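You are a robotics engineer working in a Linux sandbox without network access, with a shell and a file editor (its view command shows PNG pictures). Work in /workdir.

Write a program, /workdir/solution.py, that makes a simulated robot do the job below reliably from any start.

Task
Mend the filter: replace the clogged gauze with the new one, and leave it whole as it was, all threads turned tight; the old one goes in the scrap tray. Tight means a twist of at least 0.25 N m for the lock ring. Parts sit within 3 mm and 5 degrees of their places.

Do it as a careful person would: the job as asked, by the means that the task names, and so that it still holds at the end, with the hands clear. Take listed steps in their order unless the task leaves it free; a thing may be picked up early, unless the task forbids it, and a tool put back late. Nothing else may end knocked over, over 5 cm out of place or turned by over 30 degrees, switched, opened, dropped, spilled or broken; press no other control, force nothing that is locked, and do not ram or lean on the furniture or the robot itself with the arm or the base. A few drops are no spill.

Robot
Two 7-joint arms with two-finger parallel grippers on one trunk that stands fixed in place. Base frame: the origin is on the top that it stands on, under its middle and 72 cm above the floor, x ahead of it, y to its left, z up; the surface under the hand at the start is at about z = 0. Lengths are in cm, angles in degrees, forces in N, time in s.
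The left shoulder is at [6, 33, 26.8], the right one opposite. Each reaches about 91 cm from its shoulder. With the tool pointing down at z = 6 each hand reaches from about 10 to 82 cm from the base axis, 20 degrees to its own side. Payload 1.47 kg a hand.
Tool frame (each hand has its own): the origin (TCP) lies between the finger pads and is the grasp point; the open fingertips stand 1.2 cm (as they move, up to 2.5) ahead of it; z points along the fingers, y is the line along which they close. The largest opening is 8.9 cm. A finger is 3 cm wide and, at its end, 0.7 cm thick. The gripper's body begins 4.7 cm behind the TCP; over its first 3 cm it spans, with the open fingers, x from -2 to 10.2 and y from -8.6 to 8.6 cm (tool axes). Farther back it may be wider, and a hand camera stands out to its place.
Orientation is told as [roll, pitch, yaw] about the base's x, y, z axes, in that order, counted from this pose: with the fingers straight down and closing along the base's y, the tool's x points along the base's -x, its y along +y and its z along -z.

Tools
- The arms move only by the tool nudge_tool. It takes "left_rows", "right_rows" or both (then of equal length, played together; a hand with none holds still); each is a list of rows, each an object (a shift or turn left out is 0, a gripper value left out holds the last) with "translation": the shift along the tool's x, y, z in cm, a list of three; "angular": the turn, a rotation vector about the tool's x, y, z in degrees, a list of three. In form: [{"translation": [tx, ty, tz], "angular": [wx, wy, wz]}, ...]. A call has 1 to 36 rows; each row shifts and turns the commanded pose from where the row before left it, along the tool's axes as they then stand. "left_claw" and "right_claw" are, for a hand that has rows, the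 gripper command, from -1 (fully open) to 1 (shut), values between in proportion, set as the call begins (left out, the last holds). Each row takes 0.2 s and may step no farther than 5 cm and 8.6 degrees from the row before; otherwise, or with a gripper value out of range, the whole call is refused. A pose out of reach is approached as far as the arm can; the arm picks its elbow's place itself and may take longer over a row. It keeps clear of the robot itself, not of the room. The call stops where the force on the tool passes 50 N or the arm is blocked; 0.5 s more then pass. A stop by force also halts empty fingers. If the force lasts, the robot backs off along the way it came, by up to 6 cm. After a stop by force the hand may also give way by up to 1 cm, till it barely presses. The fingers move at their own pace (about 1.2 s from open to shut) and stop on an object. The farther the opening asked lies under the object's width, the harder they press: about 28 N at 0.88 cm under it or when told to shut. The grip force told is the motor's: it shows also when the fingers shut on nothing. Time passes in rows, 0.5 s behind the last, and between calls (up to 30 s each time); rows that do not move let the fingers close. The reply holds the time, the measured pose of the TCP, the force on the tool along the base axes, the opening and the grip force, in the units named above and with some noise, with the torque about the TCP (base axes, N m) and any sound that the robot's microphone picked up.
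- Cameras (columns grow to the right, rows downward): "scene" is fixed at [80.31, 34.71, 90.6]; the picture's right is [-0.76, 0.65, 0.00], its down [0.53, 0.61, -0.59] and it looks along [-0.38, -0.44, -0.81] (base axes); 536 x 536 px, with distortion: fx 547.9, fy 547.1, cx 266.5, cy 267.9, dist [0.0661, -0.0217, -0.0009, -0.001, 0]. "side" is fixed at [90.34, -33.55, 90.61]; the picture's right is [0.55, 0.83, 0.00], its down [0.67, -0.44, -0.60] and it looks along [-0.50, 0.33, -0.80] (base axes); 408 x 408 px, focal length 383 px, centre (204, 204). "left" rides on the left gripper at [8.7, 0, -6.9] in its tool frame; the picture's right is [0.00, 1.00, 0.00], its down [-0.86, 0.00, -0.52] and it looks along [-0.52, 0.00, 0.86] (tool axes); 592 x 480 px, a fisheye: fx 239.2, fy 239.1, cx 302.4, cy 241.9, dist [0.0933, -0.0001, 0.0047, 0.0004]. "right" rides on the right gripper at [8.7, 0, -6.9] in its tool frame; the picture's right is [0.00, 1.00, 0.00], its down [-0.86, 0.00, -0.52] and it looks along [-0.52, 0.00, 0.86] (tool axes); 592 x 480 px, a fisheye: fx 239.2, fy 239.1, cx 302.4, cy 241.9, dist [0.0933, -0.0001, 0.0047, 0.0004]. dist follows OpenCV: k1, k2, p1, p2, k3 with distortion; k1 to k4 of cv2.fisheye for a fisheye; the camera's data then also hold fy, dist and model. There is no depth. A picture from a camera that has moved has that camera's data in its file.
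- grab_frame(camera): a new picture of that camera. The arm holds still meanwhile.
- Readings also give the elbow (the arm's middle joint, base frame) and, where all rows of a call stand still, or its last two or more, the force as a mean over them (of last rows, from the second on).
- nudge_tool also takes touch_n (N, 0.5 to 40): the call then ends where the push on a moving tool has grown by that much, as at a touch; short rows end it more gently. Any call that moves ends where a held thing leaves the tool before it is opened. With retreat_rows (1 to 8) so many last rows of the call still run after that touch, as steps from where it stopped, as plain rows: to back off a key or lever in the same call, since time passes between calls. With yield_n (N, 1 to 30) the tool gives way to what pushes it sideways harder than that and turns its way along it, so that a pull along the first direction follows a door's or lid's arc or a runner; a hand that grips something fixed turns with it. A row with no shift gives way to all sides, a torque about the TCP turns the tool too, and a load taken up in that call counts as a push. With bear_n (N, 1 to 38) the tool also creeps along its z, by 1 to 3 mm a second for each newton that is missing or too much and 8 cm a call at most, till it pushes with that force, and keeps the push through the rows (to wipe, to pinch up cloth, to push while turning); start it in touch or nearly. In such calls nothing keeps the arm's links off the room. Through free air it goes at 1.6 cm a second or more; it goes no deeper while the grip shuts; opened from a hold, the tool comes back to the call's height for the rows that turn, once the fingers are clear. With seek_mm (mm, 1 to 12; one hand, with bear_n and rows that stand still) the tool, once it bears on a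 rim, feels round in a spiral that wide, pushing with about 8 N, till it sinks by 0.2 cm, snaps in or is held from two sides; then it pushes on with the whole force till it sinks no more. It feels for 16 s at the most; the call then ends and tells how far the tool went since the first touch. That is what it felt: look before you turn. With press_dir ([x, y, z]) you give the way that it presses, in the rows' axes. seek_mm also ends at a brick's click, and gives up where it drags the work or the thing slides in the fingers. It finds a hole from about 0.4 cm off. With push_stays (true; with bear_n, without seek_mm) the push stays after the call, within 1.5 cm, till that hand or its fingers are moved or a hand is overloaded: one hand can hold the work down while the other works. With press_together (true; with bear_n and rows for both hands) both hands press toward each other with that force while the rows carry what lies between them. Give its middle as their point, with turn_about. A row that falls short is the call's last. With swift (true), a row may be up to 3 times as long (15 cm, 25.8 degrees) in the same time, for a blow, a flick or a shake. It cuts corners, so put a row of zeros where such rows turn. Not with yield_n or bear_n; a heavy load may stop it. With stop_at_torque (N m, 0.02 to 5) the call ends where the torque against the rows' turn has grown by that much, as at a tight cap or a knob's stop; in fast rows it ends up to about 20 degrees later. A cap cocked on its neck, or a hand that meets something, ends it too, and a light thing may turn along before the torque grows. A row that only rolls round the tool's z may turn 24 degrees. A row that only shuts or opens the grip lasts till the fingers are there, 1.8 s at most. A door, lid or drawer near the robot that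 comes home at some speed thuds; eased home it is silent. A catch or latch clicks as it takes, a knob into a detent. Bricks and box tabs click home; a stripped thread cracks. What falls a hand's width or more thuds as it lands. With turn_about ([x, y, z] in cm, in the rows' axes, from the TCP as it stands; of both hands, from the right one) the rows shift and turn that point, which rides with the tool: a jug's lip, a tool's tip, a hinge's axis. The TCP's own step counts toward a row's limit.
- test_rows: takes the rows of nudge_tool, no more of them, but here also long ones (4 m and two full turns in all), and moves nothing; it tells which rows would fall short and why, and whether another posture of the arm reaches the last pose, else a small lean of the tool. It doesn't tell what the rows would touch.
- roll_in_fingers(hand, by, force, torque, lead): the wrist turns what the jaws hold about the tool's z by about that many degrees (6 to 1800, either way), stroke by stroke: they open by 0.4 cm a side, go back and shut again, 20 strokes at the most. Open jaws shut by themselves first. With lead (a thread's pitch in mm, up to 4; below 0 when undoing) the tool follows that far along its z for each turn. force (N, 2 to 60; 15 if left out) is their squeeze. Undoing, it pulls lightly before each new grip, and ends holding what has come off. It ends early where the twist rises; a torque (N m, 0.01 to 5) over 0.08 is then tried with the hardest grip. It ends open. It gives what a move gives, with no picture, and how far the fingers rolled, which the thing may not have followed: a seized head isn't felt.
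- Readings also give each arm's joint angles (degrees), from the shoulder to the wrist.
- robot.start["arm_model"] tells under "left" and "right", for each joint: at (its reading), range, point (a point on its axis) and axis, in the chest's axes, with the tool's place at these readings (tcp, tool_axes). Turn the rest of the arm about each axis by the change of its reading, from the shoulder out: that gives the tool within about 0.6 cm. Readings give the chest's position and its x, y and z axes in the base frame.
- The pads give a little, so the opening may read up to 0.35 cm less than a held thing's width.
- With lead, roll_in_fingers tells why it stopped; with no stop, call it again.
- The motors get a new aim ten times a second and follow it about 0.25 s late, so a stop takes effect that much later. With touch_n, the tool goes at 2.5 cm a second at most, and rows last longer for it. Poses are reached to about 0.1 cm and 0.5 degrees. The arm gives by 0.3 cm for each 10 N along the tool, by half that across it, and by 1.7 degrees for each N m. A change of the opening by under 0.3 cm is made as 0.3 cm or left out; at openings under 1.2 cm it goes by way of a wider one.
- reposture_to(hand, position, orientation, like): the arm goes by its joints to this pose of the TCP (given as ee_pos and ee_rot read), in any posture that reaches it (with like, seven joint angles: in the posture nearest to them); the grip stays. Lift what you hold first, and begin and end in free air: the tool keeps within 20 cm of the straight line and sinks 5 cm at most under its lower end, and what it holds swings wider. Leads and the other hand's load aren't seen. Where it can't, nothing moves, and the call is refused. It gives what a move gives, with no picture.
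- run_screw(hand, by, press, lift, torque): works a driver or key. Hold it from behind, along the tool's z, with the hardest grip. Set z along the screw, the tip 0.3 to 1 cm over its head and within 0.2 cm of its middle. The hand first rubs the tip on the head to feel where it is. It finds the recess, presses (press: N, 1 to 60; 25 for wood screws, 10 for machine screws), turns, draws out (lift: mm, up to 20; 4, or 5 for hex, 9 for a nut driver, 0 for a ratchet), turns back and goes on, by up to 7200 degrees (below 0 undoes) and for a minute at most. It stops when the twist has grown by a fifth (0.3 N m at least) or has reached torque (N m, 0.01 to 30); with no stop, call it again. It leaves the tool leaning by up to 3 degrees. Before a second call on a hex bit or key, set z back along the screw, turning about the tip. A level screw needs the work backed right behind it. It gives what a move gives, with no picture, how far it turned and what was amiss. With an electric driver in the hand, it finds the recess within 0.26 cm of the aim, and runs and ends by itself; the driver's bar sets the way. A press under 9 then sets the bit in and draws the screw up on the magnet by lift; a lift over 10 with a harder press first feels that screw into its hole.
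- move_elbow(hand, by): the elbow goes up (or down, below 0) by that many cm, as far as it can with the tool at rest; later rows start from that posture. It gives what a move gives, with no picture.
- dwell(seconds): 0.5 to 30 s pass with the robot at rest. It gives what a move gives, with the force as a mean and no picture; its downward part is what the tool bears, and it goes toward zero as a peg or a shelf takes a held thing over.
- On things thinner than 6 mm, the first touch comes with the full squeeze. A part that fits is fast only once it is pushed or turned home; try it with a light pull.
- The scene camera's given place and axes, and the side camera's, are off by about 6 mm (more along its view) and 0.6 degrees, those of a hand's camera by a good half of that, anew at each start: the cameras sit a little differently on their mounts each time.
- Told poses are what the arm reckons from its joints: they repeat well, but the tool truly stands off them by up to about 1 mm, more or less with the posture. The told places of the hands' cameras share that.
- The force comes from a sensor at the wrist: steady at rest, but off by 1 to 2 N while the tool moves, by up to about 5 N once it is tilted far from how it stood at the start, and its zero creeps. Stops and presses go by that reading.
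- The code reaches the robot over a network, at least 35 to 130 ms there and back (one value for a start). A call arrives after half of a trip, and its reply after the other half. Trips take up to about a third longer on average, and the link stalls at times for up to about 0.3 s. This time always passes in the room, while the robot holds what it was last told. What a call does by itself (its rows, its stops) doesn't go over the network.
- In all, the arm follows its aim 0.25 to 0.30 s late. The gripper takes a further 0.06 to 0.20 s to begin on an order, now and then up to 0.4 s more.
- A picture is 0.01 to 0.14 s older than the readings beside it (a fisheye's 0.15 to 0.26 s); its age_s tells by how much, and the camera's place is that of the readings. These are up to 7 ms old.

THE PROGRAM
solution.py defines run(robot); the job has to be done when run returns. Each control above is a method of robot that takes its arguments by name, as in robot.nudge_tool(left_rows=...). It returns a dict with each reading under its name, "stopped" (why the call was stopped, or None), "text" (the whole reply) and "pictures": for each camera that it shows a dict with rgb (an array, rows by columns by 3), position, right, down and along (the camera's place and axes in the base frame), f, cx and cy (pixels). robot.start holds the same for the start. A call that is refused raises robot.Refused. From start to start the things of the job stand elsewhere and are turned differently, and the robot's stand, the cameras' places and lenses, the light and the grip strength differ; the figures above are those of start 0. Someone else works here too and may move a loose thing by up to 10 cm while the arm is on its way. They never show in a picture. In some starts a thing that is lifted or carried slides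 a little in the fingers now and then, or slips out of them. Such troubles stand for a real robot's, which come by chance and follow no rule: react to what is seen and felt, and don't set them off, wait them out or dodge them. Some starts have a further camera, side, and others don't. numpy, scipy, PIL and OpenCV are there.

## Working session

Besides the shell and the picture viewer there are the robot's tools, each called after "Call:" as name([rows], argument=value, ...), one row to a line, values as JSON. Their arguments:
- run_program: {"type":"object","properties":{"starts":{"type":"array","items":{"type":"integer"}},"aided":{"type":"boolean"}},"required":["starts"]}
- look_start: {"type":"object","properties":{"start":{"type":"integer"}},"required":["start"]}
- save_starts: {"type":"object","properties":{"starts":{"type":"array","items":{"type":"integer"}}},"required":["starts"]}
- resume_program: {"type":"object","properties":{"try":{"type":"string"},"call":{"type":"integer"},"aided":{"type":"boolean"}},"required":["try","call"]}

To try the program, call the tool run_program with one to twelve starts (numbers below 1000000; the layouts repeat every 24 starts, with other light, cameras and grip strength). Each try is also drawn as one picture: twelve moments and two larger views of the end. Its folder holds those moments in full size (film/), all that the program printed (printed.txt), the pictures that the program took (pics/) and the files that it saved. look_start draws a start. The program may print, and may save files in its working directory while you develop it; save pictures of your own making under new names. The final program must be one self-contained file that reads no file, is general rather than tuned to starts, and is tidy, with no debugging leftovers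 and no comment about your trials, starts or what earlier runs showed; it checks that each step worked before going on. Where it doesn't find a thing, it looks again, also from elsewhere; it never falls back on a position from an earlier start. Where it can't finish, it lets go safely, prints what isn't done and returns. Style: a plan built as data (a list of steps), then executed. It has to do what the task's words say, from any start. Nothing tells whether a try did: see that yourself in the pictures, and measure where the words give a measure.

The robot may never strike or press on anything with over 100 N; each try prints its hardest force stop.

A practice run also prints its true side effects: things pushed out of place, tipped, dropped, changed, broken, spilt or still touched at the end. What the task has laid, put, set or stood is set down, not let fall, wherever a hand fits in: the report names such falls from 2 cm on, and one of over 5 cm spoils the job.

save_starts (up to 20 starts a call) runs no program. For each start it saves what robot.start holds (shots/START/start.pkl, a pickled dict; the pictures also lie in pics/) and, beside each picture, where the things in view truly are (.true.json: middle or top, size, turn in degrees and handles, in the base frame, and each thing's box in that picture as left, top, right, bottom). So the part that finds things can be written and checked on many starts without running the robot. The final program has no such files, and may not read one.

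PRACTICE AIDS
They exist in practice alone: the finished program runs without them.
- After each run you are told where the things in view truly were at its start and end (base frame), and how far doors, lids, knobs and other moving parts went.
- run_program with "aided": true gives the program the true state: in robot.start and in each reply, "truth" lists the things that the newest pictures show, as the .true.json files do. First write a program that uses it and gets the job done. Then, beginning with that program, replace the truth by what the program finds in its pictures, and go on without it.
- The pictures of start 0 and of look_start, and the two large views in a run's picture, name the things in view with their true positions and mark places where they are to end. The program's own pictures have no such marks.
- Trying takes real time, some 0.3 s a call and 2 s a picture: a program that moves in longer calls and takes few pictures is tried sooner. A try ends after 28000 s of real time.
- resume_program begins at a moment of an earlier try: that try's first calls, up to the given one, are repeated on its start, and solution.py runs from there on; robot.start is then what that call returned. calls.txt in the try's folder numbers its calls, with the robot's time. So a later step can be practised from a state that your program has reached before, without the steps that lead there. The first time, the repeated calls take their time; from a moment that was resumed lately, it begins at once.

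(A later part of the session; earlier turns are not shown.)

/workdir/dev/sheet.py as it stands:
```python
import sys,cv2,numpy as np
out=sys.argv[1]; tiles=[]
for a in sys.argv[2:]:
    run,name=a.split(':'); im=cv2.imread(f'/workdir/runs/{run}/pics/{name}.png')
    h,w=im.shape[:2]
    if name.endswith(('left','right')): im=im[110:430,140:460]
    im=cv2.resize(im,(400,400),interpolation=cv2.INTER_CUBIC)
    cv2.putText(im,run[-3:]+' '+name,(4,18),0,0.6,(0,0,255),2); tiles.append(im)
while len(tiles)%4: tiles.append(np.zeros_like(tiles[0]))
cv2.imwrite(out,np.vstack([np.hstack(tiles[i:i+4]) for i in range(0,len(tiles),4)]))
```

Call:
run_program(starts=[192,193,194,195,196,197,198,199,200,201,202,203])

```text
start 192: the program ran to its end; ended at 840 s after 495 calls; force stops 0; side effects: none; picture: runs/081_start192/film.png
truly, at the start (base frame, cm): gauze middle [50.5, -20.4, 2.9], turned -143.0 degrees; filter canister middle [41.0, -15.0, 11.3], turned 90.0 degrees; magnet rod middle [41.0, -15.0, 13.9], turned 90.0 degrees; lock ring middle [41.0, -15.0, 7.3], turned 90.0 degrees; scrap top [45.6, 16.0, 0.4], turned 111.0 degrees; magnet stand middle [37.0, -39.0, 1.5], turned 90.0 degrees; leaflet middle [20.0, 4.4, 13.3], turned 100.0 degrees; scrap tray middle [45.6, 16.0, 1.3], turned 111.0 degrees
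truly, at the end (base frame, cm): gauze middle [41.1, -15.0, 9.9], turned -97.0 degrees; filter canister middle [41.0, -14.9, 11.3], turned -8.0 degrees; magnet rod middle [41.0, -15.0, 13.9], turned -45.0 degrees; lock ring middle [41.0, -15.0, 7.3], turned 3.0 degrees; clogged gauze middle [45.1, 16.0, 3.3], turned 90.0 degrees; scrap top [45.6, 16.0, 0.4], turned 111.0 degrees
The filter is mended.

start 193: the program ran to its end; ended at 995 s after 647 calls; force stops 0; side effects: none; picture: runs/081_start193/film.png
truly, at the start (base frame, cm): gauze middle [1.8, 22.9, 2.9], turned 109.0 degrees; filter canister middle [9.0, -15.0, 11.3], turned -90.0 degrees; magnet rod middle [9.0, -15.0, 13.9], turned -90.0 degrees; lock ring middle [9.0, -15.0, 7.3], turned -90.0 degrees; scrap top [15.5, -47.1, 0.4], turned -90.0 degrees; leaflet middle [35.1, -24.2, 13.3], turned -83.0 degrees; scrap tray middle [15.5, -47.1, 1.3], turned -90.0 degrees
truly, at the end (base frame, cm): gauze middle [9.0, -15.1, 9.9], turned -161.0 degrees; filter canister middle [9.0, -15.0, 11.3], turned -90.0 degrees; magnet rod middle [9.1, -15.1, 13.9], turned -59.0 degrees; lock ring middle [9.0, -15.0, 7.3], turned 103.0 degrees; clogged gauze middle [15.0, -47.0, 3.3], turned 156.0 degrees; scrap top [15.5, -47.1, 0.4], turned -90.0 degrees; scrap tray middle [15.5, -47.1, 1.3], turned -90.0 degrees
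The filter is mended.

start 194: the program ran to its end; ended at 835 s after 496 calls; force stops 0; side effects: none; picture: runs/081_start194/film.png
truly, at the start (base frame, cm): gauze middle [39.7, -47.0, 2.9], turned -76.0 degrees; filter canister middle [41.0, -15.0, 11.3], turned 90.0 degrees; magnet rod middle [41.0, -15.0, 13.9], turned 90.0 degrees; lock ring middle [41.0, -15.0, 7.3], turned 90.0 degrees; scrap top [42.7, 12.5, 0.4], turned 117.0 degrees; magnet stand middle [37.0, -39.0, 1.5], turned 90.0 degrees; leaflet middle [20.9, 0.8, 13.3], turned 95.0 degrees; scrap tray middle [42.7, 12.5, 1.3], turned 117.0 degrees
truly, at the end (base frame, cm): gauze middle [41.1, -15.0, 9.9], turned -76.0 degrees; filter canister middle [41.0, -15.0, 11.3], turned 38.0 degrees; magnet rod middle [41.1, -15.0, 13.9], turned -60.0 degrees; lock ring middle [41.0, -15.0, 7.3], turned 46.0 degrees; clogged gauze middle [43.0, 12.0, 3.3], turned 90.0 degrees; scrap top [42.7, 12.5, 0.4], turned 117.0 degrees
The filter is mended.

start 195: the program ran to its end; ended at 875 s after 531 calls; force stops 0; side effects: none; picture: runs/081_start195/film.png
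truly, at the start (base frame, cm): gauze middle [30.5, -31.3, 2.9], turned 86.0 degrees; filter canister middle [21.0, -15.0, 11.3], turned 90.0 degrees; magnet rod middle [21.0, -15.0, 13.9], turned 90.0 degrees; lock ring middle [21.0, -15.0, 7.3], turned 90.0 degrees; scrap top [16.9, 11.7, 0.4], turned 94.0 degrees; magnet stand middle [17.0, -39.0, 1.5], turned 90.0 degrees
truly, at the end (base frame, cm): gauze middle [21.1, -15.0, 9.9], turned 48.0 degrees; filter canister middle [21.1, -15.0, 11.3], turned 150.0 degrees; magnet rod middle [21.1, -15.1, 13.9], turned 90.0 degrees; lock ring middle [21.0, -15.0, 7.3], turned 125.0 degrees; clogged gauze middle [16.0, 12.0, 3.3], turned 0.0 degrees; scrap top [16.9, 11.7, 0.4], turned 94.0 degrees
The filter is mended.

start 196: the program ran to its end; ended at 923 s after 570 calls; force stops 0; side effects: none; picture: runs/081_start196/film.png
truly, at the start (base frame, cm): gauze middle [34.3, 9.5, 2.9], turned -62.0 degrees; filter canister middle [21.0, 25.0, 11.3], turned 90.0 degrees; magnet rod middle [21.0, 25.0, 13.9], turned 90.0 degrees; lock ring middle [21.0, 25.0, 7.3], turned 90.0 degrees; scrap top [21.6, 52.0, 0.4], turned 83.0 degrees; scrap tray middle [21.6, 52.0, 1.3], turned 83.0 degrees; magnet stand middle [17.0, 1.0, 1.5], turned 90.0 degrees
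truly, at the end (base frame, cm): gauze middle [21.0, 25.1, 9.9], turned -107.0 degrees; filter canister middle [21.0, 25.0, 11.3], turned -69.0 degrees; magnet rod middle [20.9, 25.1, 13.9], turned 90.0 degrees; lock ring middle [21.0, 25.0, 7.3], turned 30.0 degrees; clogged gauze middle [22.0, 52.0, 3.3], turned -41.0 degrees; scrap top [21.6, 52.0, 0.4], turned 83.0 degrees
The filter is mended.

start 197: the program ran to its end; ended at 948 s after 610 calls; force stops 0; side effects: none; picture: runs/081_start197/film.png
truly, at the start (base frame, cm): gauze middle [16.5, -10.2, 2.9], turned 75.0 degrees; filter canister middle [9.0, -15.0, 11.3], turned -90.0 degrees; magnet rod middle [9.0, -15.0, 13.9], turned -90.0 degrees; lock ring middle [9.0, -15.0, 7.3], turned -90.0 degrees; scrap top [5.8, -49.8, 0.4], turned -96.0 degrees; leaflet middle [35.7, -26.4, 13.3], turned -101.0 degrees
truly, at the end (base frame, cm): gauze middle [9.0, -14.9, 9.9], turned -113.0 degrees; filter canister middle [9.0, -15.0, 11.3], turned -89.0 degrees; magnet rod middle [9.0, -15.0, 13.9], turned -104.0 degrees; lock ring middle [9.0, -15.0, 7.3], turned 95.0 degrees; clogged gauze middle [6.0, -50.0, 3.3], turned 165.0 degrees; scrap top [5.8, -49.8, 0.4], turned -96.0 degrees; scrap tray middle [5.8, -49.8, 1.3], turned -96.0 degrees
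The filter is mended.

start 198: the program ran to its end; ended at 864 s after 492 calls; force stops 0; side effects: none; picture: runs/081_start198/film.png
truly, at the start (base frame, cm): gauze middle [33.1, -25.9, 2.9], turned -55.0 degrees; filter canister middle [41.0, -15.0, 11.3], turned 90.0 degrees; magnet rod middle [41.0, -15.0, 13.9], turned 90.0 degrees; lock ring middle [41.0, -15.0, 7.3], turned 90.0 degrees; scrap top [38.6, 12.6, 0.4], turned 112.0 degrees; leaflet middle [18.6, 4.2, 13.3], turned 92.0 degrees; scrap tray middle [38.6, 12.6, 1.3], turned 112.0 degrees; magnet stand middle [37.0, -39.0, 1.5], turned 90.0 degrees
truly, at the end (base frame, cm): gauze middle [41.0, -15.1, 9.9], turned -54.0 degrees; flow baffle middle [41.0, -15.1, 13.0], turned 103.0 degrees; filter canister middle [41.1, -15.0, 11.3], turned 53.0 degrees; magnet rod middle [41.1, -15.0, 13.9], turned -54.0 degrees; lock ring middle [41.0, -15.0, 7.3], turned 46.0 degrees; clogged gauze middle [39.0, 12.1, 3.3], turned 105.0 degrees; scrap top [38.6, 12.6, 0.4], turned 112.0 degrees
The filter is mended.

start 199: the program ran to its end; ended at 906 s after 556 calls; force stops 0; side effects: none; picture: runs/081_start199/film.png
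truly, at the start (base frame, cm): gauze middle [13.3, -3.6, 2.9], turned -60.0 degrees; filter canister middle [16.0, 10.0, 11.3], turned 90.0 degrees; magnet rod middle [16.0, 10.0, 13.9], turned 90.0 degrees; lock ring middle [16.0, 10.0, 7.3], turned 90.0 degrees; scrap top [21.5, 33.7, 0.4], turned 104.0 degrees; scrap tray middle [21.5, 33.7, 1.3], turned 104.0 degrees
truly, at the end (base frame, cm): gauze middle [16.1, 10.0, 9.9], turned 67.0 degrees; filter canister middle [16.0, 9.9, 11.3], turned 96.0 degrees; magnet rod middle [16.0, 10.0, 13.9], turned -174.0 degrees; lock ring middle [16.0, 10.0, 7.3], turned 113.0 degrees; clogged gauze middle [21.0, 34.1, 3.3], turned -117.0 degrees; scrap top [21.5, 33.7, 0.4], turned 104.0 degrees
The filter is mended.

start 200: the program ran to its end; ended at 1062 s after 643 calls; force stops 0; side effects: none; picture: runs/081_start200/film.png
truly, at the start (base frame, cm): gauze middle [9.0, 19.6, 2.9], turned -135.0 degrees; filter canister middle [9.0, -15.0, 11.3], turned -90.0 degrees; magnet rod middle [9.0, -15.0, 13.9], turned -90.0 degrees; lock ring middle [9.0, -15.0, 7.3], turned -90.0 degrees; scrap top [5.8, -52.8, 0.4], turned -73.0 degrees; leaflet middle [32.6, -29.2, 13.3], turned -82.0 degrees
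truly, at the end (base frame, cm): gauze middle [9.0, -15.0, 9.9], turned -59.0 degrees; filter canister middle [9.0, -15.1, 11.3], turned -96.0 degrees; magnet rod middle [9.0, -15.0, 13.9], turned -96.0 degrees; lock ring middle [9.0, -15.0, 7.3], turned 79.0 degrees; clogged gauze middle [6.0, -53.1, 3.3], turned 91.0 degrees; scrap top [5.8, -52.8, 0.4], turned -73.0 degrees; scrap tray middle [5.8, -52.8, 1.3], turned -73.0 degrees
The filter is mended.

start 201: the program ran to its end; ended at 838 s after 493 calls; force stops 0; side effects: none; picture: runs/081_start201/film.png
truly, at the start (base frame, cm): gauze middle [42.5, -46.1, 2.9], turned 109.0 degrees; filter canister middle [41.0, -15.0, 11.3], turned 90.0 degrees; magnet rod middle [41.0, -15.0, 13.9], turned 90.0 degrees; lock ring middle [41.0, -15.0, 7.3], turned 90.0 degrees; scrap top [45.8, 9.1, 0.4], turned 100.0 degrees; leaflet middle [20.1, -1.5, 13.3], turned 85.0 degrees; magnet stand middle [37.0, -39.0, 1.5], turned 90.0 degrees; scrap tray middle [45.8, 9.1, 1.3], turned 100.0 degrees
truly, at the end (base frame, cm): gauze middle [41.0, -15.0, 9.9], turned 119.0 degrees; filter canister middle [41.0, -15.0, 11.3], turned 170.0 degrees; magnet rod middle [41.0, -15.0, 13.9], turned -63.0 degrees; lock ring middle [41.0, -15.0, 7.3], turned -179.0 degrees; clogged gauze middle [45.2, 9.1, 3.3], turned -114.0 degrees; scrap top [45.8, 9.1, 0.4], turned 100.0 degrees
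The filter is mended.

start 202: the program ran to its end; ended at 892 s after 540 calls; force stops 0; side effects: none; picture: runs/081_start202/film.png
truly, at the start (base frame, cm): gauze middle [39.0, -29.1, 2.9], turned 138.0 degrees; filter canister middle [41.0, -15.0, 11.3], turned 90.0 degrees; magnet rod middle [41.0, -15.0, 13.9], turned 90.0 degrees; lock ring middle [41.0, -15.0, 7.3], turned 90.0 degrees; scrap top [43.2, 11.5, 0.4], turned 62.0 degrees; leaflet middle [23.0, 7.6, 13.3], turned 90.0 degrees; scrap tray middle [43.2, 11.5, 1.3], turned 62.0 degrees; magnet stand middle [37.0, -39.0, 1.5], turned 90.0 degrees
truly, at the end (base frame, cm): gauze middle [41.0, -15.0, 9.9], turned 122.0 degrees; flow baffle middle [41.0, -15.1, 13.0], turned 151.0 degrees; filter canister middle [41.1, -15.0, 11.3], turned 49.0 degrees; magnet rod middle [41.1, -15.0, 13.9], turned -61.0 degrees; lock ring middle [41.0, -15.0, 7.3], turned 34.0 degrees; clogged gauze middle [43.1, 11.0, 3.3], turned -104.0 degrees; scrap top [43.2, 11.5, 0.4], turned 62.0 degrees
The filter is mended.

start 203: the program ran to its end; ended at 797 s after 484 calls; force stops 0; side effects: none; picture: runs/081_start203/film.png
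truly, at the start (base frame, cm): gauze middle [37.0, -37.7, 2.9], turned 18.0 degrees; filter canister middle [41.0, -5.0, 11.3], turned 90.0 degrees; magnet rod middle [41.0, -5.0, 13.9], turned 90.0 degrees; lock ring middle [41.0, -5.0, 7.3], turned 90.0 degrees; scrap top [47.5, 28.9, 0.4], turned 92.0 degrees; leaflet middle [23.8, 26.8, 13.3], turned 94.0 degrees; magnet stand middle [37.0, -29.0, 1.5], turned 90.0 degrees
truly, at the end (base frame, cm): gauze middle [41.0, -4.9, 9.9], turned 48.0 degrees; flow baffle middle [41.0, -4.9, 13.0], turned 74.0 degrees; filter canister middle [41.0, -4.9, 11.3], turned 0.0 degrees; magnet rod middle [41.0, -5.0, 13.9], turned -30.0 degrees; lock ring middle [41.0, -5.0, 7.3], turned 28.0 degrees; clogged gauze middle [47.0, 29.0, 3.3], turned 179.0 degrees; scrap top [47.5, 28.9, 0.4], turned 92.0 degrees
The filter is mended.
```

```bash
cd /workdir && cp solution.py dev/good_081.py
```

```text
(no output)
```

Call:
run_program(starts=[204,205,206,207,208,209,210,211,212,213,214,215])

```text
start 204: the program ran to its end; ended at 1181 s after 717 calls; force stops 0; side effects: none; picture: runs/082_start204/film.png
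truly, at the start (base frame, cm): gauze middle [21.0, -4.9, 2.9], turned -67.0 degrees; filter canister middle [16.0, 20.0, 11.3], turned 90.0 degrees; magnet rod middle [16.0, 20.0, 13.9], turned 90.0 degrees; lock ring middle [16.0, 20.0, 7.3], turned 90.0 degrees; scrap top [18.4, 45.7, 0.4], turned 72.0 degrees; scrap tray middle [18.4, 45.7, 1.3], turned 72.0 degrees
truly, at the end (base frame, cm): gauze middle [16.0, 20.0, 9.9], turned 27.0 degrees; flow baffle middle [16.1, 20.0, 13.0], turned 90.0 degrees; filter canister middle [16.0, 20.0, 11.3], turned 89.0 degrees; magnet rod middle [16.0, 20.0, 13.9], turned 105.0 degrees; lock ring middle [16.0, 20.0, 7.3], turned -154.0 degrees; clogged gauze middle [17.8, 45.9, 3.3], turned -134.0 degrees; scrap top [18.4, 45.7, 0.4], turned 72.0 degrees
Trouble with the step 'fit the new gauze': the part has slipped from the right hand.
Trouble with the step 'fit the flow baffle': the flow baffle is not in the fingers.
Trouble with the step 'fit the flow baffle': the spot for the flow baffle is not as it was thought to be.
The filter is mended.

start 205: the program ran to its end; ended at 967 s after 585 calls; force stops 0; side effects: none; picture: runs/082_start205/film.png
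truly, at the start (base frame, cm): gauze middle [14.5, 4.4, 2.9], turned 113.0 degrees; filter canister middle [16.0, 20.0, 11.3], turned 90.0 degrees; magnet rod middle [16.0, 20.0, 13.9], turned 90.0 degrees; lock ring middle [16.0, 20.0, 7.3], turned 90.0 degrees; scrap top [12.4, 51.6, 0.4], turned 92.0 degrees; magnet stand middle [12.0, -4.0, 1.5], turned 90.0 degrees
truly, at the end (base frame, cm): gauze middle [16.1, 20.0, 9.9], turned 23.0 degrees; filter canister middle [16.1, 20.0, 11.3], turned 86.0 degrees; magnet rod middle [16.1, 20.0, 13.9], turned 106.0 degrees; lock ring middle [16.0, 20.0, 7.3], turned -127.0 degrees; clogged gauze middle [11.1, 51.0, 3.3], turned -146.0 degrees; scrap top [12.4, 51.6, 0.4], turned 92.0 degrees; scrap tray middle [12.4, 51.6, 1.3], turned 92.0 degrees
The filter is mended.

start 206: the program ran to its end; ended at 1176 s after 729 calls; force stops 0; side effects: none; picture: runs/082_start206/film.png
truly, at the start (base frame, cm): gauze middle [21.9, -28.6, 2.9], turned -142.0 degrees; filter canister middle [11.0, 15.0, 11.3], turned 90.0 degrees; magnet rod middle [11.0, 15.0, 13.9], turned 90.0 degrees; lock ring middle [11.0, 15.0, 7.3], turned 90.0 degrees; scrap top [9.1, 50.0, 0.4], turned 60.0 degrees
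truly, at the end (base frame, cm): gauze middle [11.0, 15.1, 9.9], turned 156.0 degrees; flow baffle middle [11.1, 15.0, 13.0], turned 95.0 degrees; filter canister middle [10.9, 15.0, 11.3], turned 88.0 degrees; magnet rod middle [10.9, 15.0, 13.9], turned -14.0 degrees; lock ring middle [11.0, 15.0, 7.3], turned -100.0 degrees; clogged gauze middle [9.1, 49.9, 3.3], turned -115.0 degrees; scrap top [9.1, 50.0, 0.4], turned 60.0 degrees; scrap tray middle [9.1, 50.0, 1.3], turned 60.0 degrees
Trouble with the step 'fit the new gauze': the spot for the new gauze is not as it was thought to be.
The filter is mended.

start 207: the program ran to its end; ended at 1171 s after 768 calls; force stops 0; side effects: none; picture: runs/082_start207/film.png
truly, at the start (base frame, cm): gauze middle [6.2, 5.7, 2.9], turned 1.0 degrees; filter canister middle [9.0, -15.0, 11.3], turned -90.0 degrees; magnet rod middle [9.0, -15.0, 13.9], turned -90.0 degrees; lock ring middle [9.0, -15.0, 7.3], turned -90.0 degrees; scrap top [2.2, -51.1, 0.4], turned -114.0 degrees; leaflet middle [31.8, -48.2, 13.3], turned -84.0 degrees
truly, at the end (base frame, cm): gauze middle [8.9, -15.0, 9.9], turned -33.0 degrees; filter canister middle [9.0, -15.1, 11.3], turned -90.0 degrees; magnet rod middle [8.9, -15.1, 13.9], turned -150.0 degrees; lock ring middle [9.0, -15.0, 7.3], turned 115.0 degrees; clogged gauze middle [2.1, -50.9, 3.3], turned 99.0 degrees; scrap top [2.2, -51.1, 0.4], turned -114.0 degrees; scrap tray middle [2.2, -51.1, 1.3], turned -114.0 degrees; leaflet middle [31.8, -48.2, 13.3], turned -84.0 degrees
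Trouble with the step 'tighten the lock ring': the fingers meet something at the lock ring.
The filter is mended.

start 208: the program ran to its end; ended at 837 s after 487 calls; force stops 0; side effects: none; picture: runs/082_start208/film.png
truly, at the start (base frame, cm): gauze middle [54.0, -56.5, 2.9], turned 173.0 degrees; filter canister middle [41.0, -15.0, 11.3], turned 90.0 degrees; magnet rod middle [41.0, -15.0, 13.9], turned 90.0 degrees; lock ring middle [41.0, -15.0, 7.3], turned 90.0 degrees; scrap top [43.5, 9.3, 0.4], turned 94.0 degrees; scrap tray middle [43.5, 9.3, 1.3], turned 94.0 degrees; leaflet middle [19.9, 1.2, 13.3], turned 103.0 degrees; magnet stand middle [37.0, -39.0, 1.5], turned 90.0 degrees
truly, at the end (base frame, cm): gauze middle [41.0, -15.1, 9.9], turned 174.0 degrees; filter canister middle [41.0, -15.0, 11.3], turned -18.0 degrees; magnet rod middle [41.0, -14.9, 13.9], turned -45.0 degrees; lock ring middle [41.0, -15.0, 7.3], turned -19.0 degrees; clogged gauze middle [42.2, 9.0, 3.3], turned 94.0 degrees; scrap top [43.5, 9.3, 0.4], turned 94.0 degrees
The filter is mended.

start 209: the program ran to its end; ended at 963 s after 619 calls; force stops 0; side effects: none; picture: runs/082_start209/film.png
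truly, at the start (base frame, cm): gauze middle [4.2, 49.7, 2.9], turned 86.0 degrees; filter canister middle [9.0, 15.0, 11.3], turned -90.0 degrees; magnet rod middle [9.0, 15.0, 13.9], turned -90.0 degrees; lock ring middle [9.0, 15.0, 7.3], turned -90.0 degrees; scrap top [2.7, -16.7, 0.4], turned -125.0 degrees; magnet stand middle [13.0, 39.0, 1.5], turned -90.0 degrees; leaflet middle [38.3, -2.2, 13.3], turned -107.0 degrees
truly, at the end (base frame, cm): gauze middle [9.0, 15.0, 9.9], turned -34.0 degrees; filter canister middle [9.0, 15.0, 11.3], turned -90.0 degrees; magnet rod middle [8.9, 15.0, 13.9], turned -90.0 degrees; lock ring middle [9.0, 15.0, 7.3], turned 69.0 degrees; clogged gauze middle [3.0, -17.1, 3.3], turned -27.0 degrees; scrap top [2.7, -16.7, 0.4], turned -125.0 degrees
The filter is mended.

start 210: the program ran to its end; ended at 866 s after 533 calls; force stops 0; side effects: none; picture: runs/082_start210/film.png
truly, at the start (base frame, cm): gauze middle [34.2, -22.5, 2.9], turned -5.0 degrees; filter canister middle [41.0, -5.0, 11.3], turned 90.0 degrees; magnet rod middle [41.0, -5.0, 13.9], turned 90.0 degrees; lock ring middle [41.0, -5.0, 7.3], turned 90.0 degrees; scrap top [50.3, 32.0, 0.4], turned 85.0 degrees; leaflet middle [23.0, 23.9, 13.3], turned 88.0 degrees; magnet stand middle [37.0, -29.0, 1.5], turned 90.0 degrees; scrap tray middle [50.3, 32.0, 1.3], turned 85.0 degrees
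truly, at the end (base frame, cm): gauze middle [41.0, -5.0, 9.9], turned -65.0 degrees; filter canister middle [41.0, -5.1, 11.3], turned 161.0 degrees; magnet rod middle [41.0, -5.1, 13.9], turned 166.0 degrees; lock ring middle [41.0, -5.0, 7.3], turned 156.0 degrees; clogged gauze middle [49.9, 32.1, 3.3], turned 180.0 degrees; scrap top [50.3, 32.0, 0.4], turned 85.0 degrees
The filter is mended.

start 211: the program ran to its end; ended at 1050 s after 699 calls; force stops 0; side effects: none; picture: runs/082_start211/film.png
truly, at the start (base frame, cm): gauze middle [1.7, 8.6, 2.9], turned 93.0 degrees; filter canister middle [9.0, -15.0, 11.3], turned -90.0 degrees; magnet rod middle [9.0, -15.0, 13.9], turned -90.0 degrees; lock ring middle [9.0, -15.0, 7.3], turned -90.0 degrees; scrap top [4.6, -48.8, 0.4], turned -118.0 degrees; leaflet middle [31.9, -32.4, 13.3], turned -77.0 degrees
truly, at the end (base frame, cm): gauze middle [9.0, -15.0, 9.9], turned 93.0 degrees; filter canister middle [9.0, -14.9, 11.3], turned -90.0 degrees; magnet rod middle [9.0, -15.0, 13.9], turned -45.0 degrees; lock ring middle [9.0, -15.0, 7.3], turned 92.0 degrees; clogged gauze middle [5.0, -49.0, 3.3], turned 94.0 degrees; scrap top [4.6, -48.8, 0.4], turned -118.0 degrees; scrap tray middle [4.6, -48.8, 1.3], turned -118.0 degrees
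The filter is mended.

start 212: the program ran to its end; ended at 919 s after 546 calls; force stops 0; side effects: none; picture: runs/082_start212/film.png
truly, at the start (base frame, cm): gauze middle [22.1, -3.2, 2.9], turned -66.0 degrees; filter canister middle [11.0, 10.0, 11.3], turned 90.0 degrees; magnet rod middle [11.0, 10.0, 13.9], turned 90.0 degrees; lock ring middle [11.0, 10.0, 7.3], turned 90.0 degrees; scrap top [11.2, 49.0, 0.4], turned 96.0 degrees
truly, at the end (base frame, cm): gauze middle [11.0, 10.0, 9.9], turned -66.0 degrees; filter canister middle [11.1, 10.0, 11.3], turned -59.0 degrees; magnet rod middle [11.0, 10.0, 13.9], turned 83.0 degrees; lock ring middle [11.0, 10.0, 7.3], turned -99.0 degrees; clogged gauze middle [11.0, 48.9, 3.3], turned -116.0 degrees; scrap top [11.2, 49.0, 0.4], turned 96.0 degrees; scrap tray middle [11.2, 49.0, 1.3], turned 96.0 degrees
The filter is mended.

start 213: the program ran to its end; ended at 1004 s after 615 calls; force stops 0; side effects: none; picture: runs/082_start213/film.png
truly, at the start (base frame, cm): gauze middle [3.4, -16.8, 2.9], turned 86.0 degrees; filter canister middle [6.0, 15.0, 11.3], turned 90.0 degrees; magnet rod middle [6.0, 15.0, 13.9], turned 90.0 degrees; lock ring middle [6.0, 15.0, 7.3], turned 90.0 degrees; scrap top [1.0, 50.0, 0.4], turned 103.0 degrees
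truly, at the end (base frame, cm): gauze middle [5.9, 15.0, 9.9], turned 132.0 degrees; filter canister middle [5.9, 15.0, 11.3], turned 96.0 degrees; magnet rod middle [5.9, 15.0, 13.9], turned 90.0 degrees; lock ring middle [6.0, 15.0, 7.3], turned -166.0 degrees; scrap tray middle [1.0, 50.0, 1.3], turned 103.0 degrees
The filter is mended.

start 214: the program ran to its end; ended at 1032 s after 642 calls; force stops 0; side effects: none; picture: runs/082_start214/film.png
truly, at the start (base frame, cm): gauze middle [30.0, 4.1, 2.9], turned -32.0 degrees; filter canister middle [16.0, 20.0, 11.3], turned 90.0 degrees; magnet rod middle [16.0, 20.0, 13.9], turned 90.0 degrees; lock ring middle [16.0, 20.0, 7.3], turned 90.0 degrees; scrap top [20.8, 41.4, 0.4], turned 97.0 degrees; scrap tray middle [20.8, 41.4, 1.3], turned 97.0 degrees; magnet stand middle [12.0, -4.0, 1.5], turned 90.0 degrees
truly, at the end (base frame, cm): gauze middle [16.0, 20.1, 9.9], turned 118.0 degrees; flow baffle middle [16.0, 20.0, 13.0], turned 89.0 degrees; filter canister middle [16.0, 20.0, 11.3], turned 87.0 degrees; magnet rod middle [16.0, 20.1, 13.9], turned 89.0 degrees; lock ring middle [16.0, 20.0, 7.3], turned -151.0 degrees; clogged gauze middle [21.0, 41.0, 3.3], turned 161.0 degrees; scrap top [20.8, 41.4, 0.4], turned 97.0 degrees
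Trouble with the step 'fit the flow baffle': the flow baffle is not in the fingers.
Trouble with the step 'fit the flow baffle': the spot for the flow baffle is not as it was thought to be.
The filter is mended.

start 215: the program ran to its end; ended at 1247 s after 848 calls; force stops 0; side effects: none; picture: runs/082_start215/film.png
truly, at the start (base frame, cm): gauze middle [24.4, -0.1, 2.9], turned -1.0 degrees; filter canister middle [16.0, 20.0, 11.3], turned 90.0 degrees; magnet rod middle [16.0, 20.0, 13.9], turned 90.0 degrees; lock ring middle [16.0, 20.0, 7.3], turned 90.0 degrees; scrap top [17.4, 47.1, 0.4], turned 72.0 degrees; scrap tray middle [17.4, 47.1, 1.3], turned 72.0 degrees; magnet stand middle [12.0, -4.0, 1.5], turned 90.0 degrees
truly, at the end (base frame, cm): gauze middle [15.9, 20.0, 9.9], turned -122.0 degrees; filter canister middle [15.9, 20.0, 11.3], turned -163.0 degrees; magnet rod middle [15.9, 20.0, 13.9], turned 105.0 degrees; lock ring middle [16.0, 20.0, 7.3], turned -30.0 degrees; clogged gauze middle [17.0, 46.9, 3.3], turned 169.0 degrees; scrap top [17.4, 47.1, 0.4], turned 72.0 degrees
Trouble with the step 'fit the flow baffle': the flow baffle does not go in.
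The filter is mended.
```

```bash
cd /workdir; for r in 213 207 215; do echo == $r; ls runs/082_start$r/pics | grep png | sed 's/.png//' | tail -n +19 | tr '\n' ' '; echo; grep grab_frame runs/082_start$r/calls.txt | tail -n +15 | awk '{print $1":"$2}' | tr '\n' ' '; echo; done
```

```text
== 213
086_right 103_right 123_right 137_left 168_right 239_right 260_right 267_right 283_right 287_right 304_right 307_right 328_right 340_left 356_left 377_left 385_left 404_left 420_left 433_right 451_right 473_right 477_right 493_right 508_right 521_right 590_left 631_right 646_right 668_right 
69:111.8 83:132.0 100:155.8 112:177.5 139:227.6 202:353.3 222:380.3 228:387.5 243:409.9 247:415.8 263:444.9 266:448.4 286:471.8 297:491.1 312:516.9 332:542.3 340:554.3 358:581.7 373:603.5 385:623.9 403:649.0 424:678.1 428:683.9 443:707.8 457:734.9 470:760.5 536:885.6 576:939.7 590:960.8 611:995.9 
== 207
080_right 105_right 123_right 129_right 174_left 261_left 276_left 279_left 297_left 302_left 319_left 322_left 339_left 352_right 369_right 381_right 390_right 404_right 562_right 574_left 587_left 607_left 611_left 623_left 640_left 645_left 732_left 745_left 763_left 790_left 804_left 823_left 
65:97.5 86:125.4 101:147.1 106:155.7 145:214.8 223:349.5 237:370.1 240:373.3 257:397.5 261:402.5 277:432.4 280:436.4 296:457.2 308:479.5 324:511.5 336:529.3 344:543.1 357:564.3 510:745.8 522:767.2 534:785.2 553:812.1 557:817.4 569:837.5 585:866.6 590:876.6 674:1021.7 687:1046.2 704:1074.4 731:1110.7 744:1129.5 763:1160.1 
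== 215
082_right 098_right 113_right 120_right 145_right 205_right 226_right 230_right 244_right 249_right 270_right 273_right 286_right 299_left 313_left 328_left 338_right 353_right 367_right 372_right 385_right 659_right 673_right 677_right 696_right 713_right 717_right 732_right 754_right 759_right 818_right 871_right 886_right 903_right 
66:109.1 79:129.4 92:149.4 98:156.8 120:194.3 172:295.2 192:321.7 196:326.1 209:347.0 213:351.6 233:384.9 236:388.9 248:405.9 260:426.9 273:448.1 287:467.5 296:484.4 311:508.6 324:527.6 329:533.0 341:551.8 606:869.8 620:887.6 624:891.4 642:916.7 659:942.7 663:947.4 677:970.5 699:1005.3 703:1011.3 760:1126.0 812:1186.0 827:1208.5 844:1237.8 
```

View /workdir/runs/082_start213/film.png

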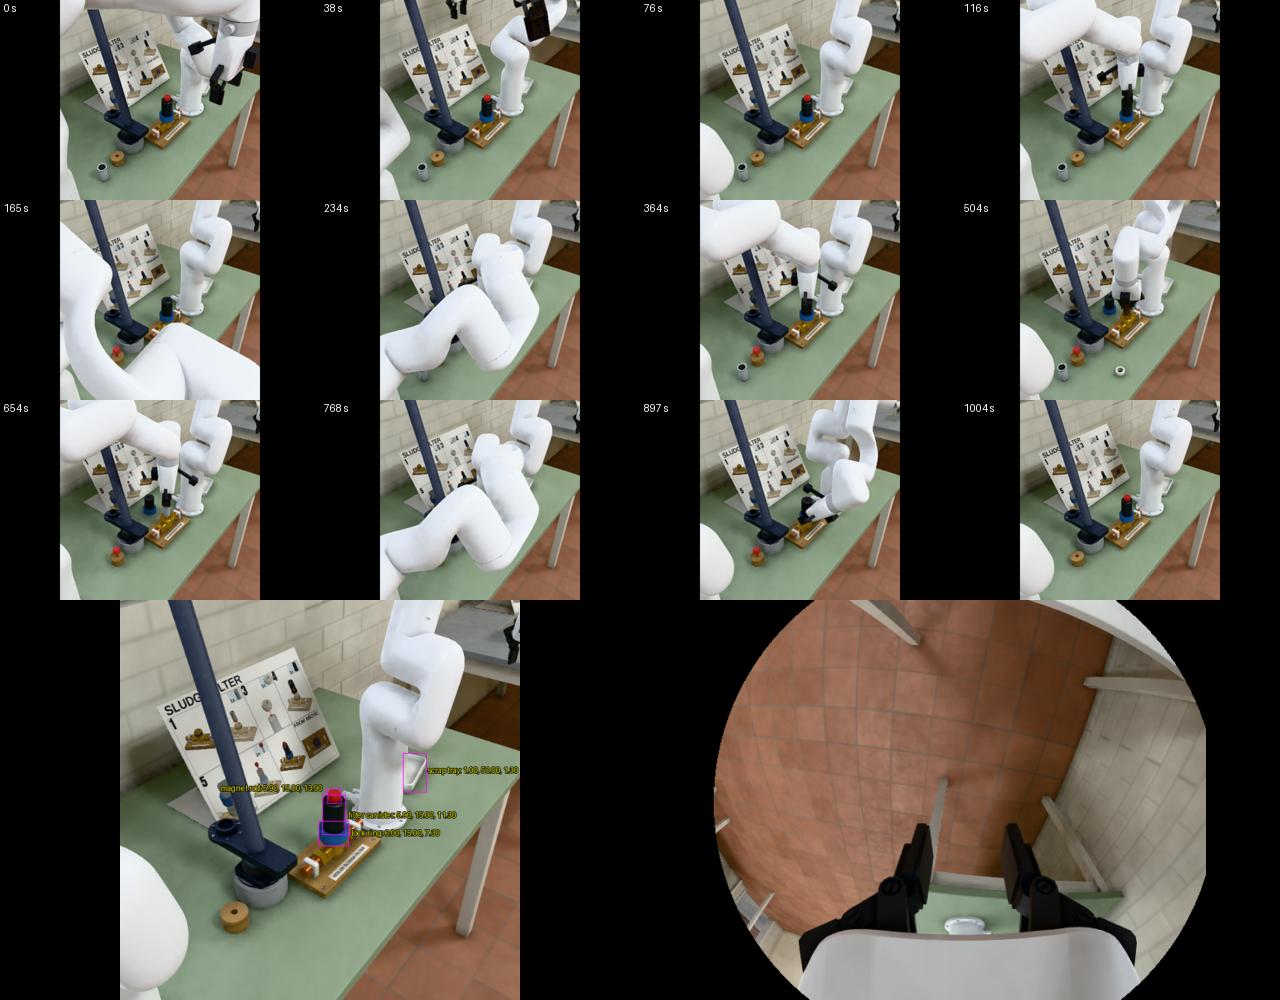

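```bash
cd /workdir && python3 dev/sheet.py view/s1.png 082_start213:404_left 082_start213:420_left 082_start207:381_right 082_start207:390_right 082_start207:404_right 082_start207:562_right 082_start207:732_left 082_start207:745_left 082_start215:367_right 082_start215:385_right 082_start215:659_right 082_start215:696_right; sed -n 357,385p runs/082_start207/calls.txt | awk '{printf "%s:%s:%s ",$1,$2,substr($4,1,1)}'; echo; sed -n 495,510p runs/082_start207/calls.txt | awk '{printf "%s:%s:%s ",$1,$2,substr($4,1,1)}'; echo;  sed -n 341,375p runs/082_start215/calls.txt | awk '{printf "%s:%s:%s ",$1,$2,substr($4,1,1)}'; echo; sed -n 674,687p runs/082_start207/calls.txt | awk '{printf "%s:%s:%s ",$1,$2,substr($4,1,1)}'
```

```text
357:564.3:g 358:565.3:n 359:566.4:d 360:570.0:n 361:570.7:n 362:571.8:d 363:572.6:n 364:573.6:d 365:574.4:n 366:575.4:d 367:576.2:n 368:577.2:d 369:580.5:n 370:581.9:n 371:582.7:n 372:583.7:d 373:584.5:n 374:585.5:d 375:586.5:n 376:587.5:d 377:588.3:n 378:589.3:d 379:590.1:n 380:591.1:d 381:593.2:n 382:594.5:n 383:595.3:n 384:596.4:d 385:597.1:n 
495:727.5:n 496:728.5:d 497:729.3:n 498:730.3:d 499:731.1:n 500:732.1:d 501:732.9:n 502:734.0:d 503:738.1:n 504:739.2:n 505:740.8:n 506:742.6:n 507:743.5:n 508:744.7:n 509:745.7:d 510:745.8:g 
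341:551.8:g 342:552.6:n 343:553.7:d 344:557.1:n 345:557.9:n 346:558.9:d 347:559.7:n 348:560.7:d 349:563.8:n 350:565.2:n 351:566.0:n 352:567.1:d 353:569.2:n 354:570.6:n 355:571.6:n 356:572.7:d 357:574.5:n 358:575.9:n 359:576.6:n 360:577.7:d 361:579.9:n 362:581.3:n 363:582.1:n 364:583.1:d 365:584.4:n 366:585.8:n 367:586.8:n 368:587.8:d 369:588.6:n 370:589.6:d 371:590.6:n 372:591.6:d 373:592.4:n 374:593.4:d 375:594.4:n 
674:1021.7:g 675:1022.6:n 676:1023.7:d 677:1028.0:n 678:1030.4:n 679:1031.4:n 680:1032.7:n 681:1034.1:n 682:1038.2:n 683:1040.7:r 684:1042.9:r 685:1045.1:r 686:1046.1:d 687:1046.2:g 
```

View /workdir/view/s1.png

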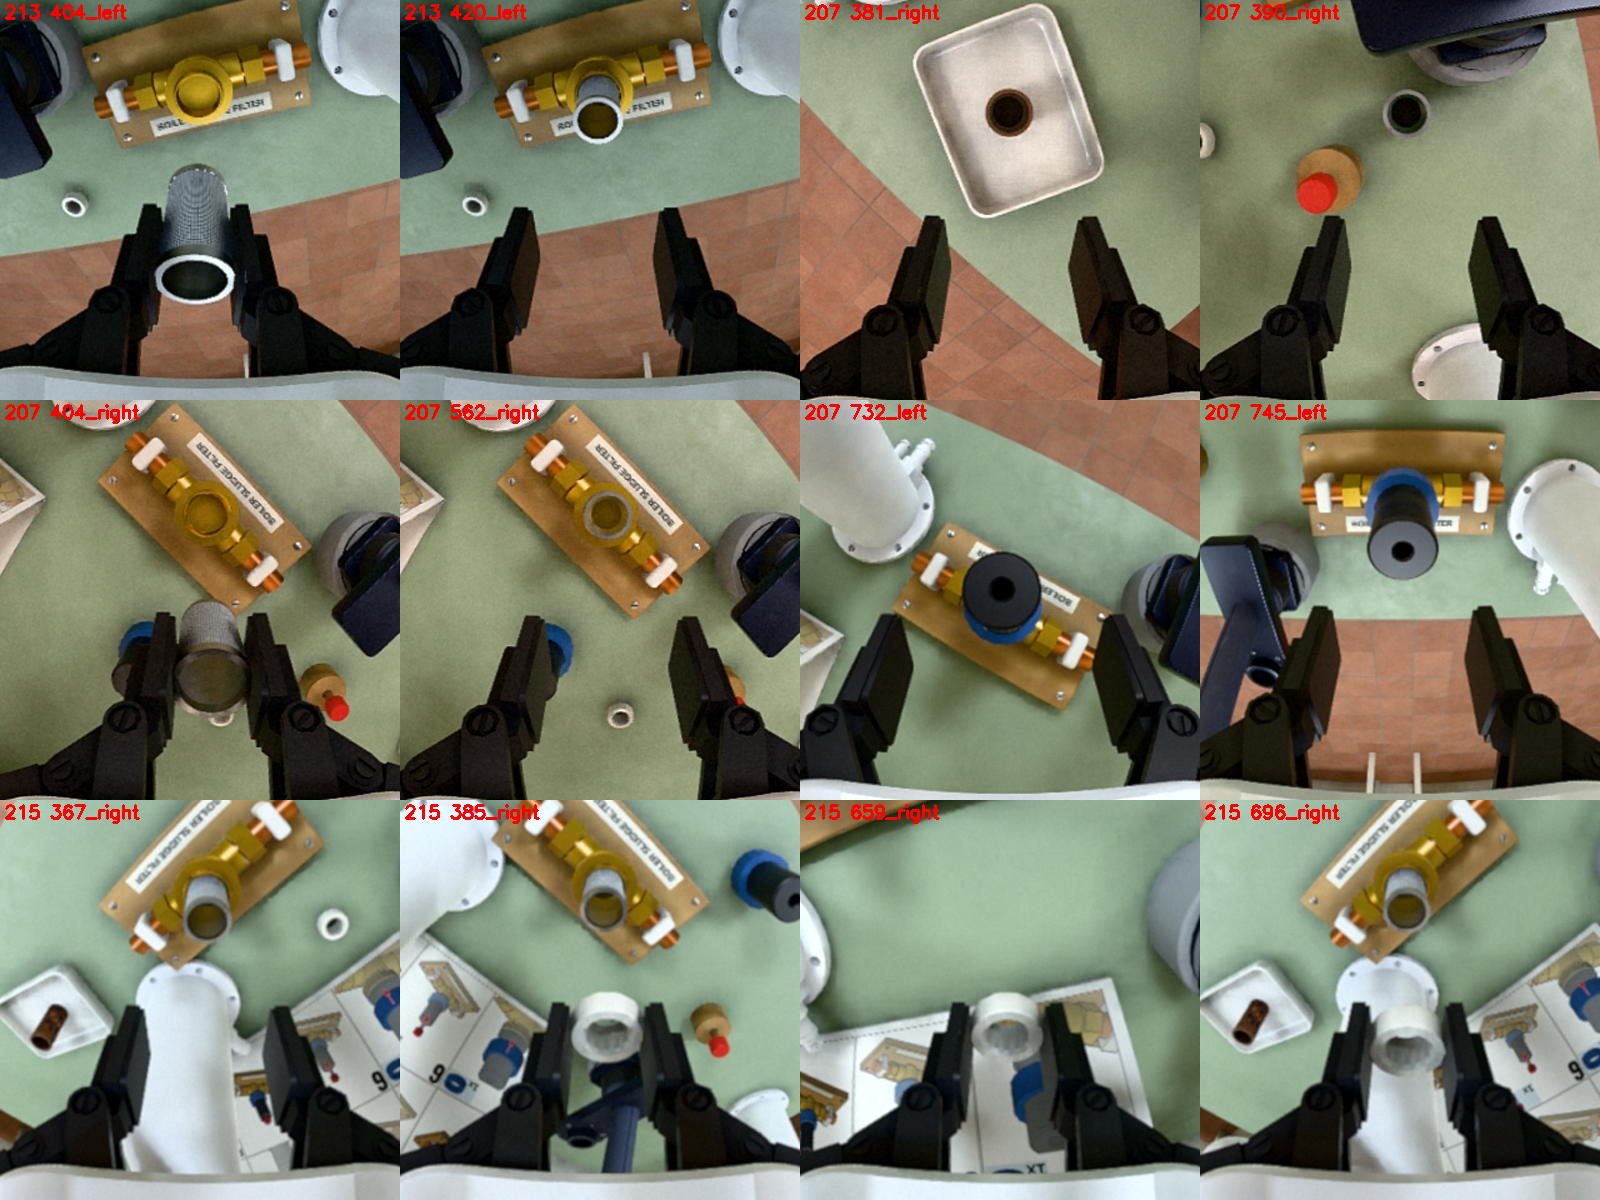

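```bash
cd /workdir && python3 dev/sheet.py view/s1.png 082_start213:356_left 082_start213:377_left 082_start213:477_right 082_start213:668_right; cmp solution.py dev/good_081.py && cmp solution.py runs/082_start213/solution.py && echo "solution.py is the tested one"; grep -n -E "open\(|pickle|truth|imwrite|np\.load|aided|TODO|start [0-9]" solution.py; grep -n "print(" solution.py; python3 -m pyflakes solution.py; wc -l solution.py; cat runs/081_*/printed.txt runs/082_*/printed.txt | sort | uniq -c
```

```text
solution.py is the tested one
1588:            print(f"Trouble with the step '{step.title}': {trouble}.")
1591:                print("Not done: " + "; ".join(step.title for step in PLAN[number:]) + ".")
1594:    print("The filter is mended.")
1594 solution.py
     24 The filter is mended.
      1 Trouble with the step 'fit the flow baffle': the flow baffle does not go in.
      2 Trouble with the step 'fit the flow baffle': the flow baffle is not in the fingers.
      2 Trouble with the step 'fit the flow baffle': the spot for the flow baffle is not as it was thought to be.
      1 Trouble with the step 'fit the new gauze': the part has slipped from the right hand.
      1 Trouble with the step 'fit the new gauze': the spot for the new gauze is not as it was thought to be.
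      1 Trouble with the step 'tighten the lock ring': the fingers meet something at the lock ring.
python3.13: No module named pyflakes
```

View /workdir/view/s1.png

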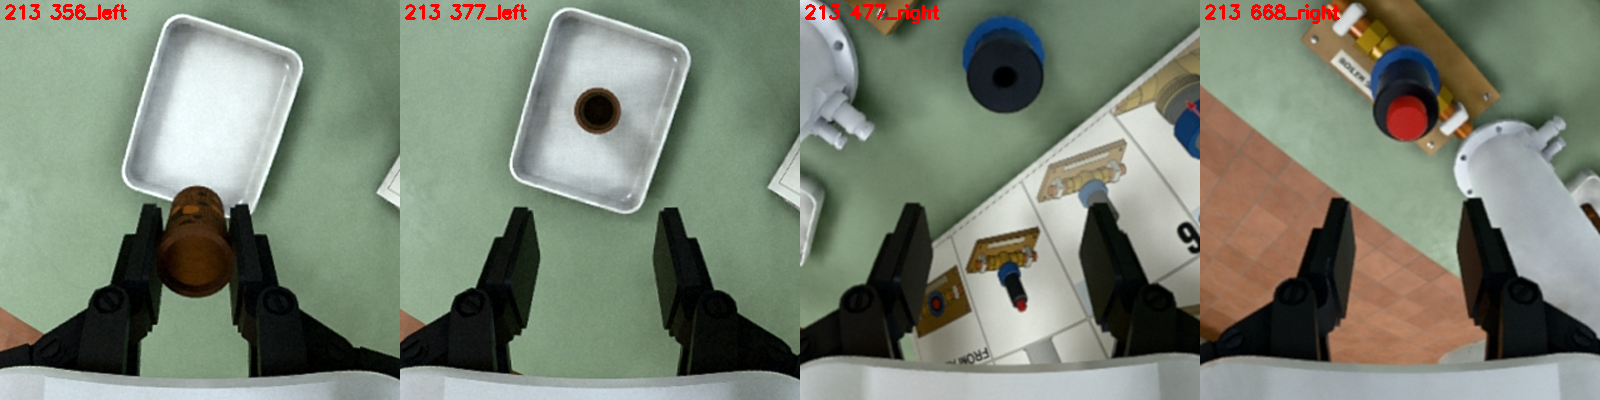

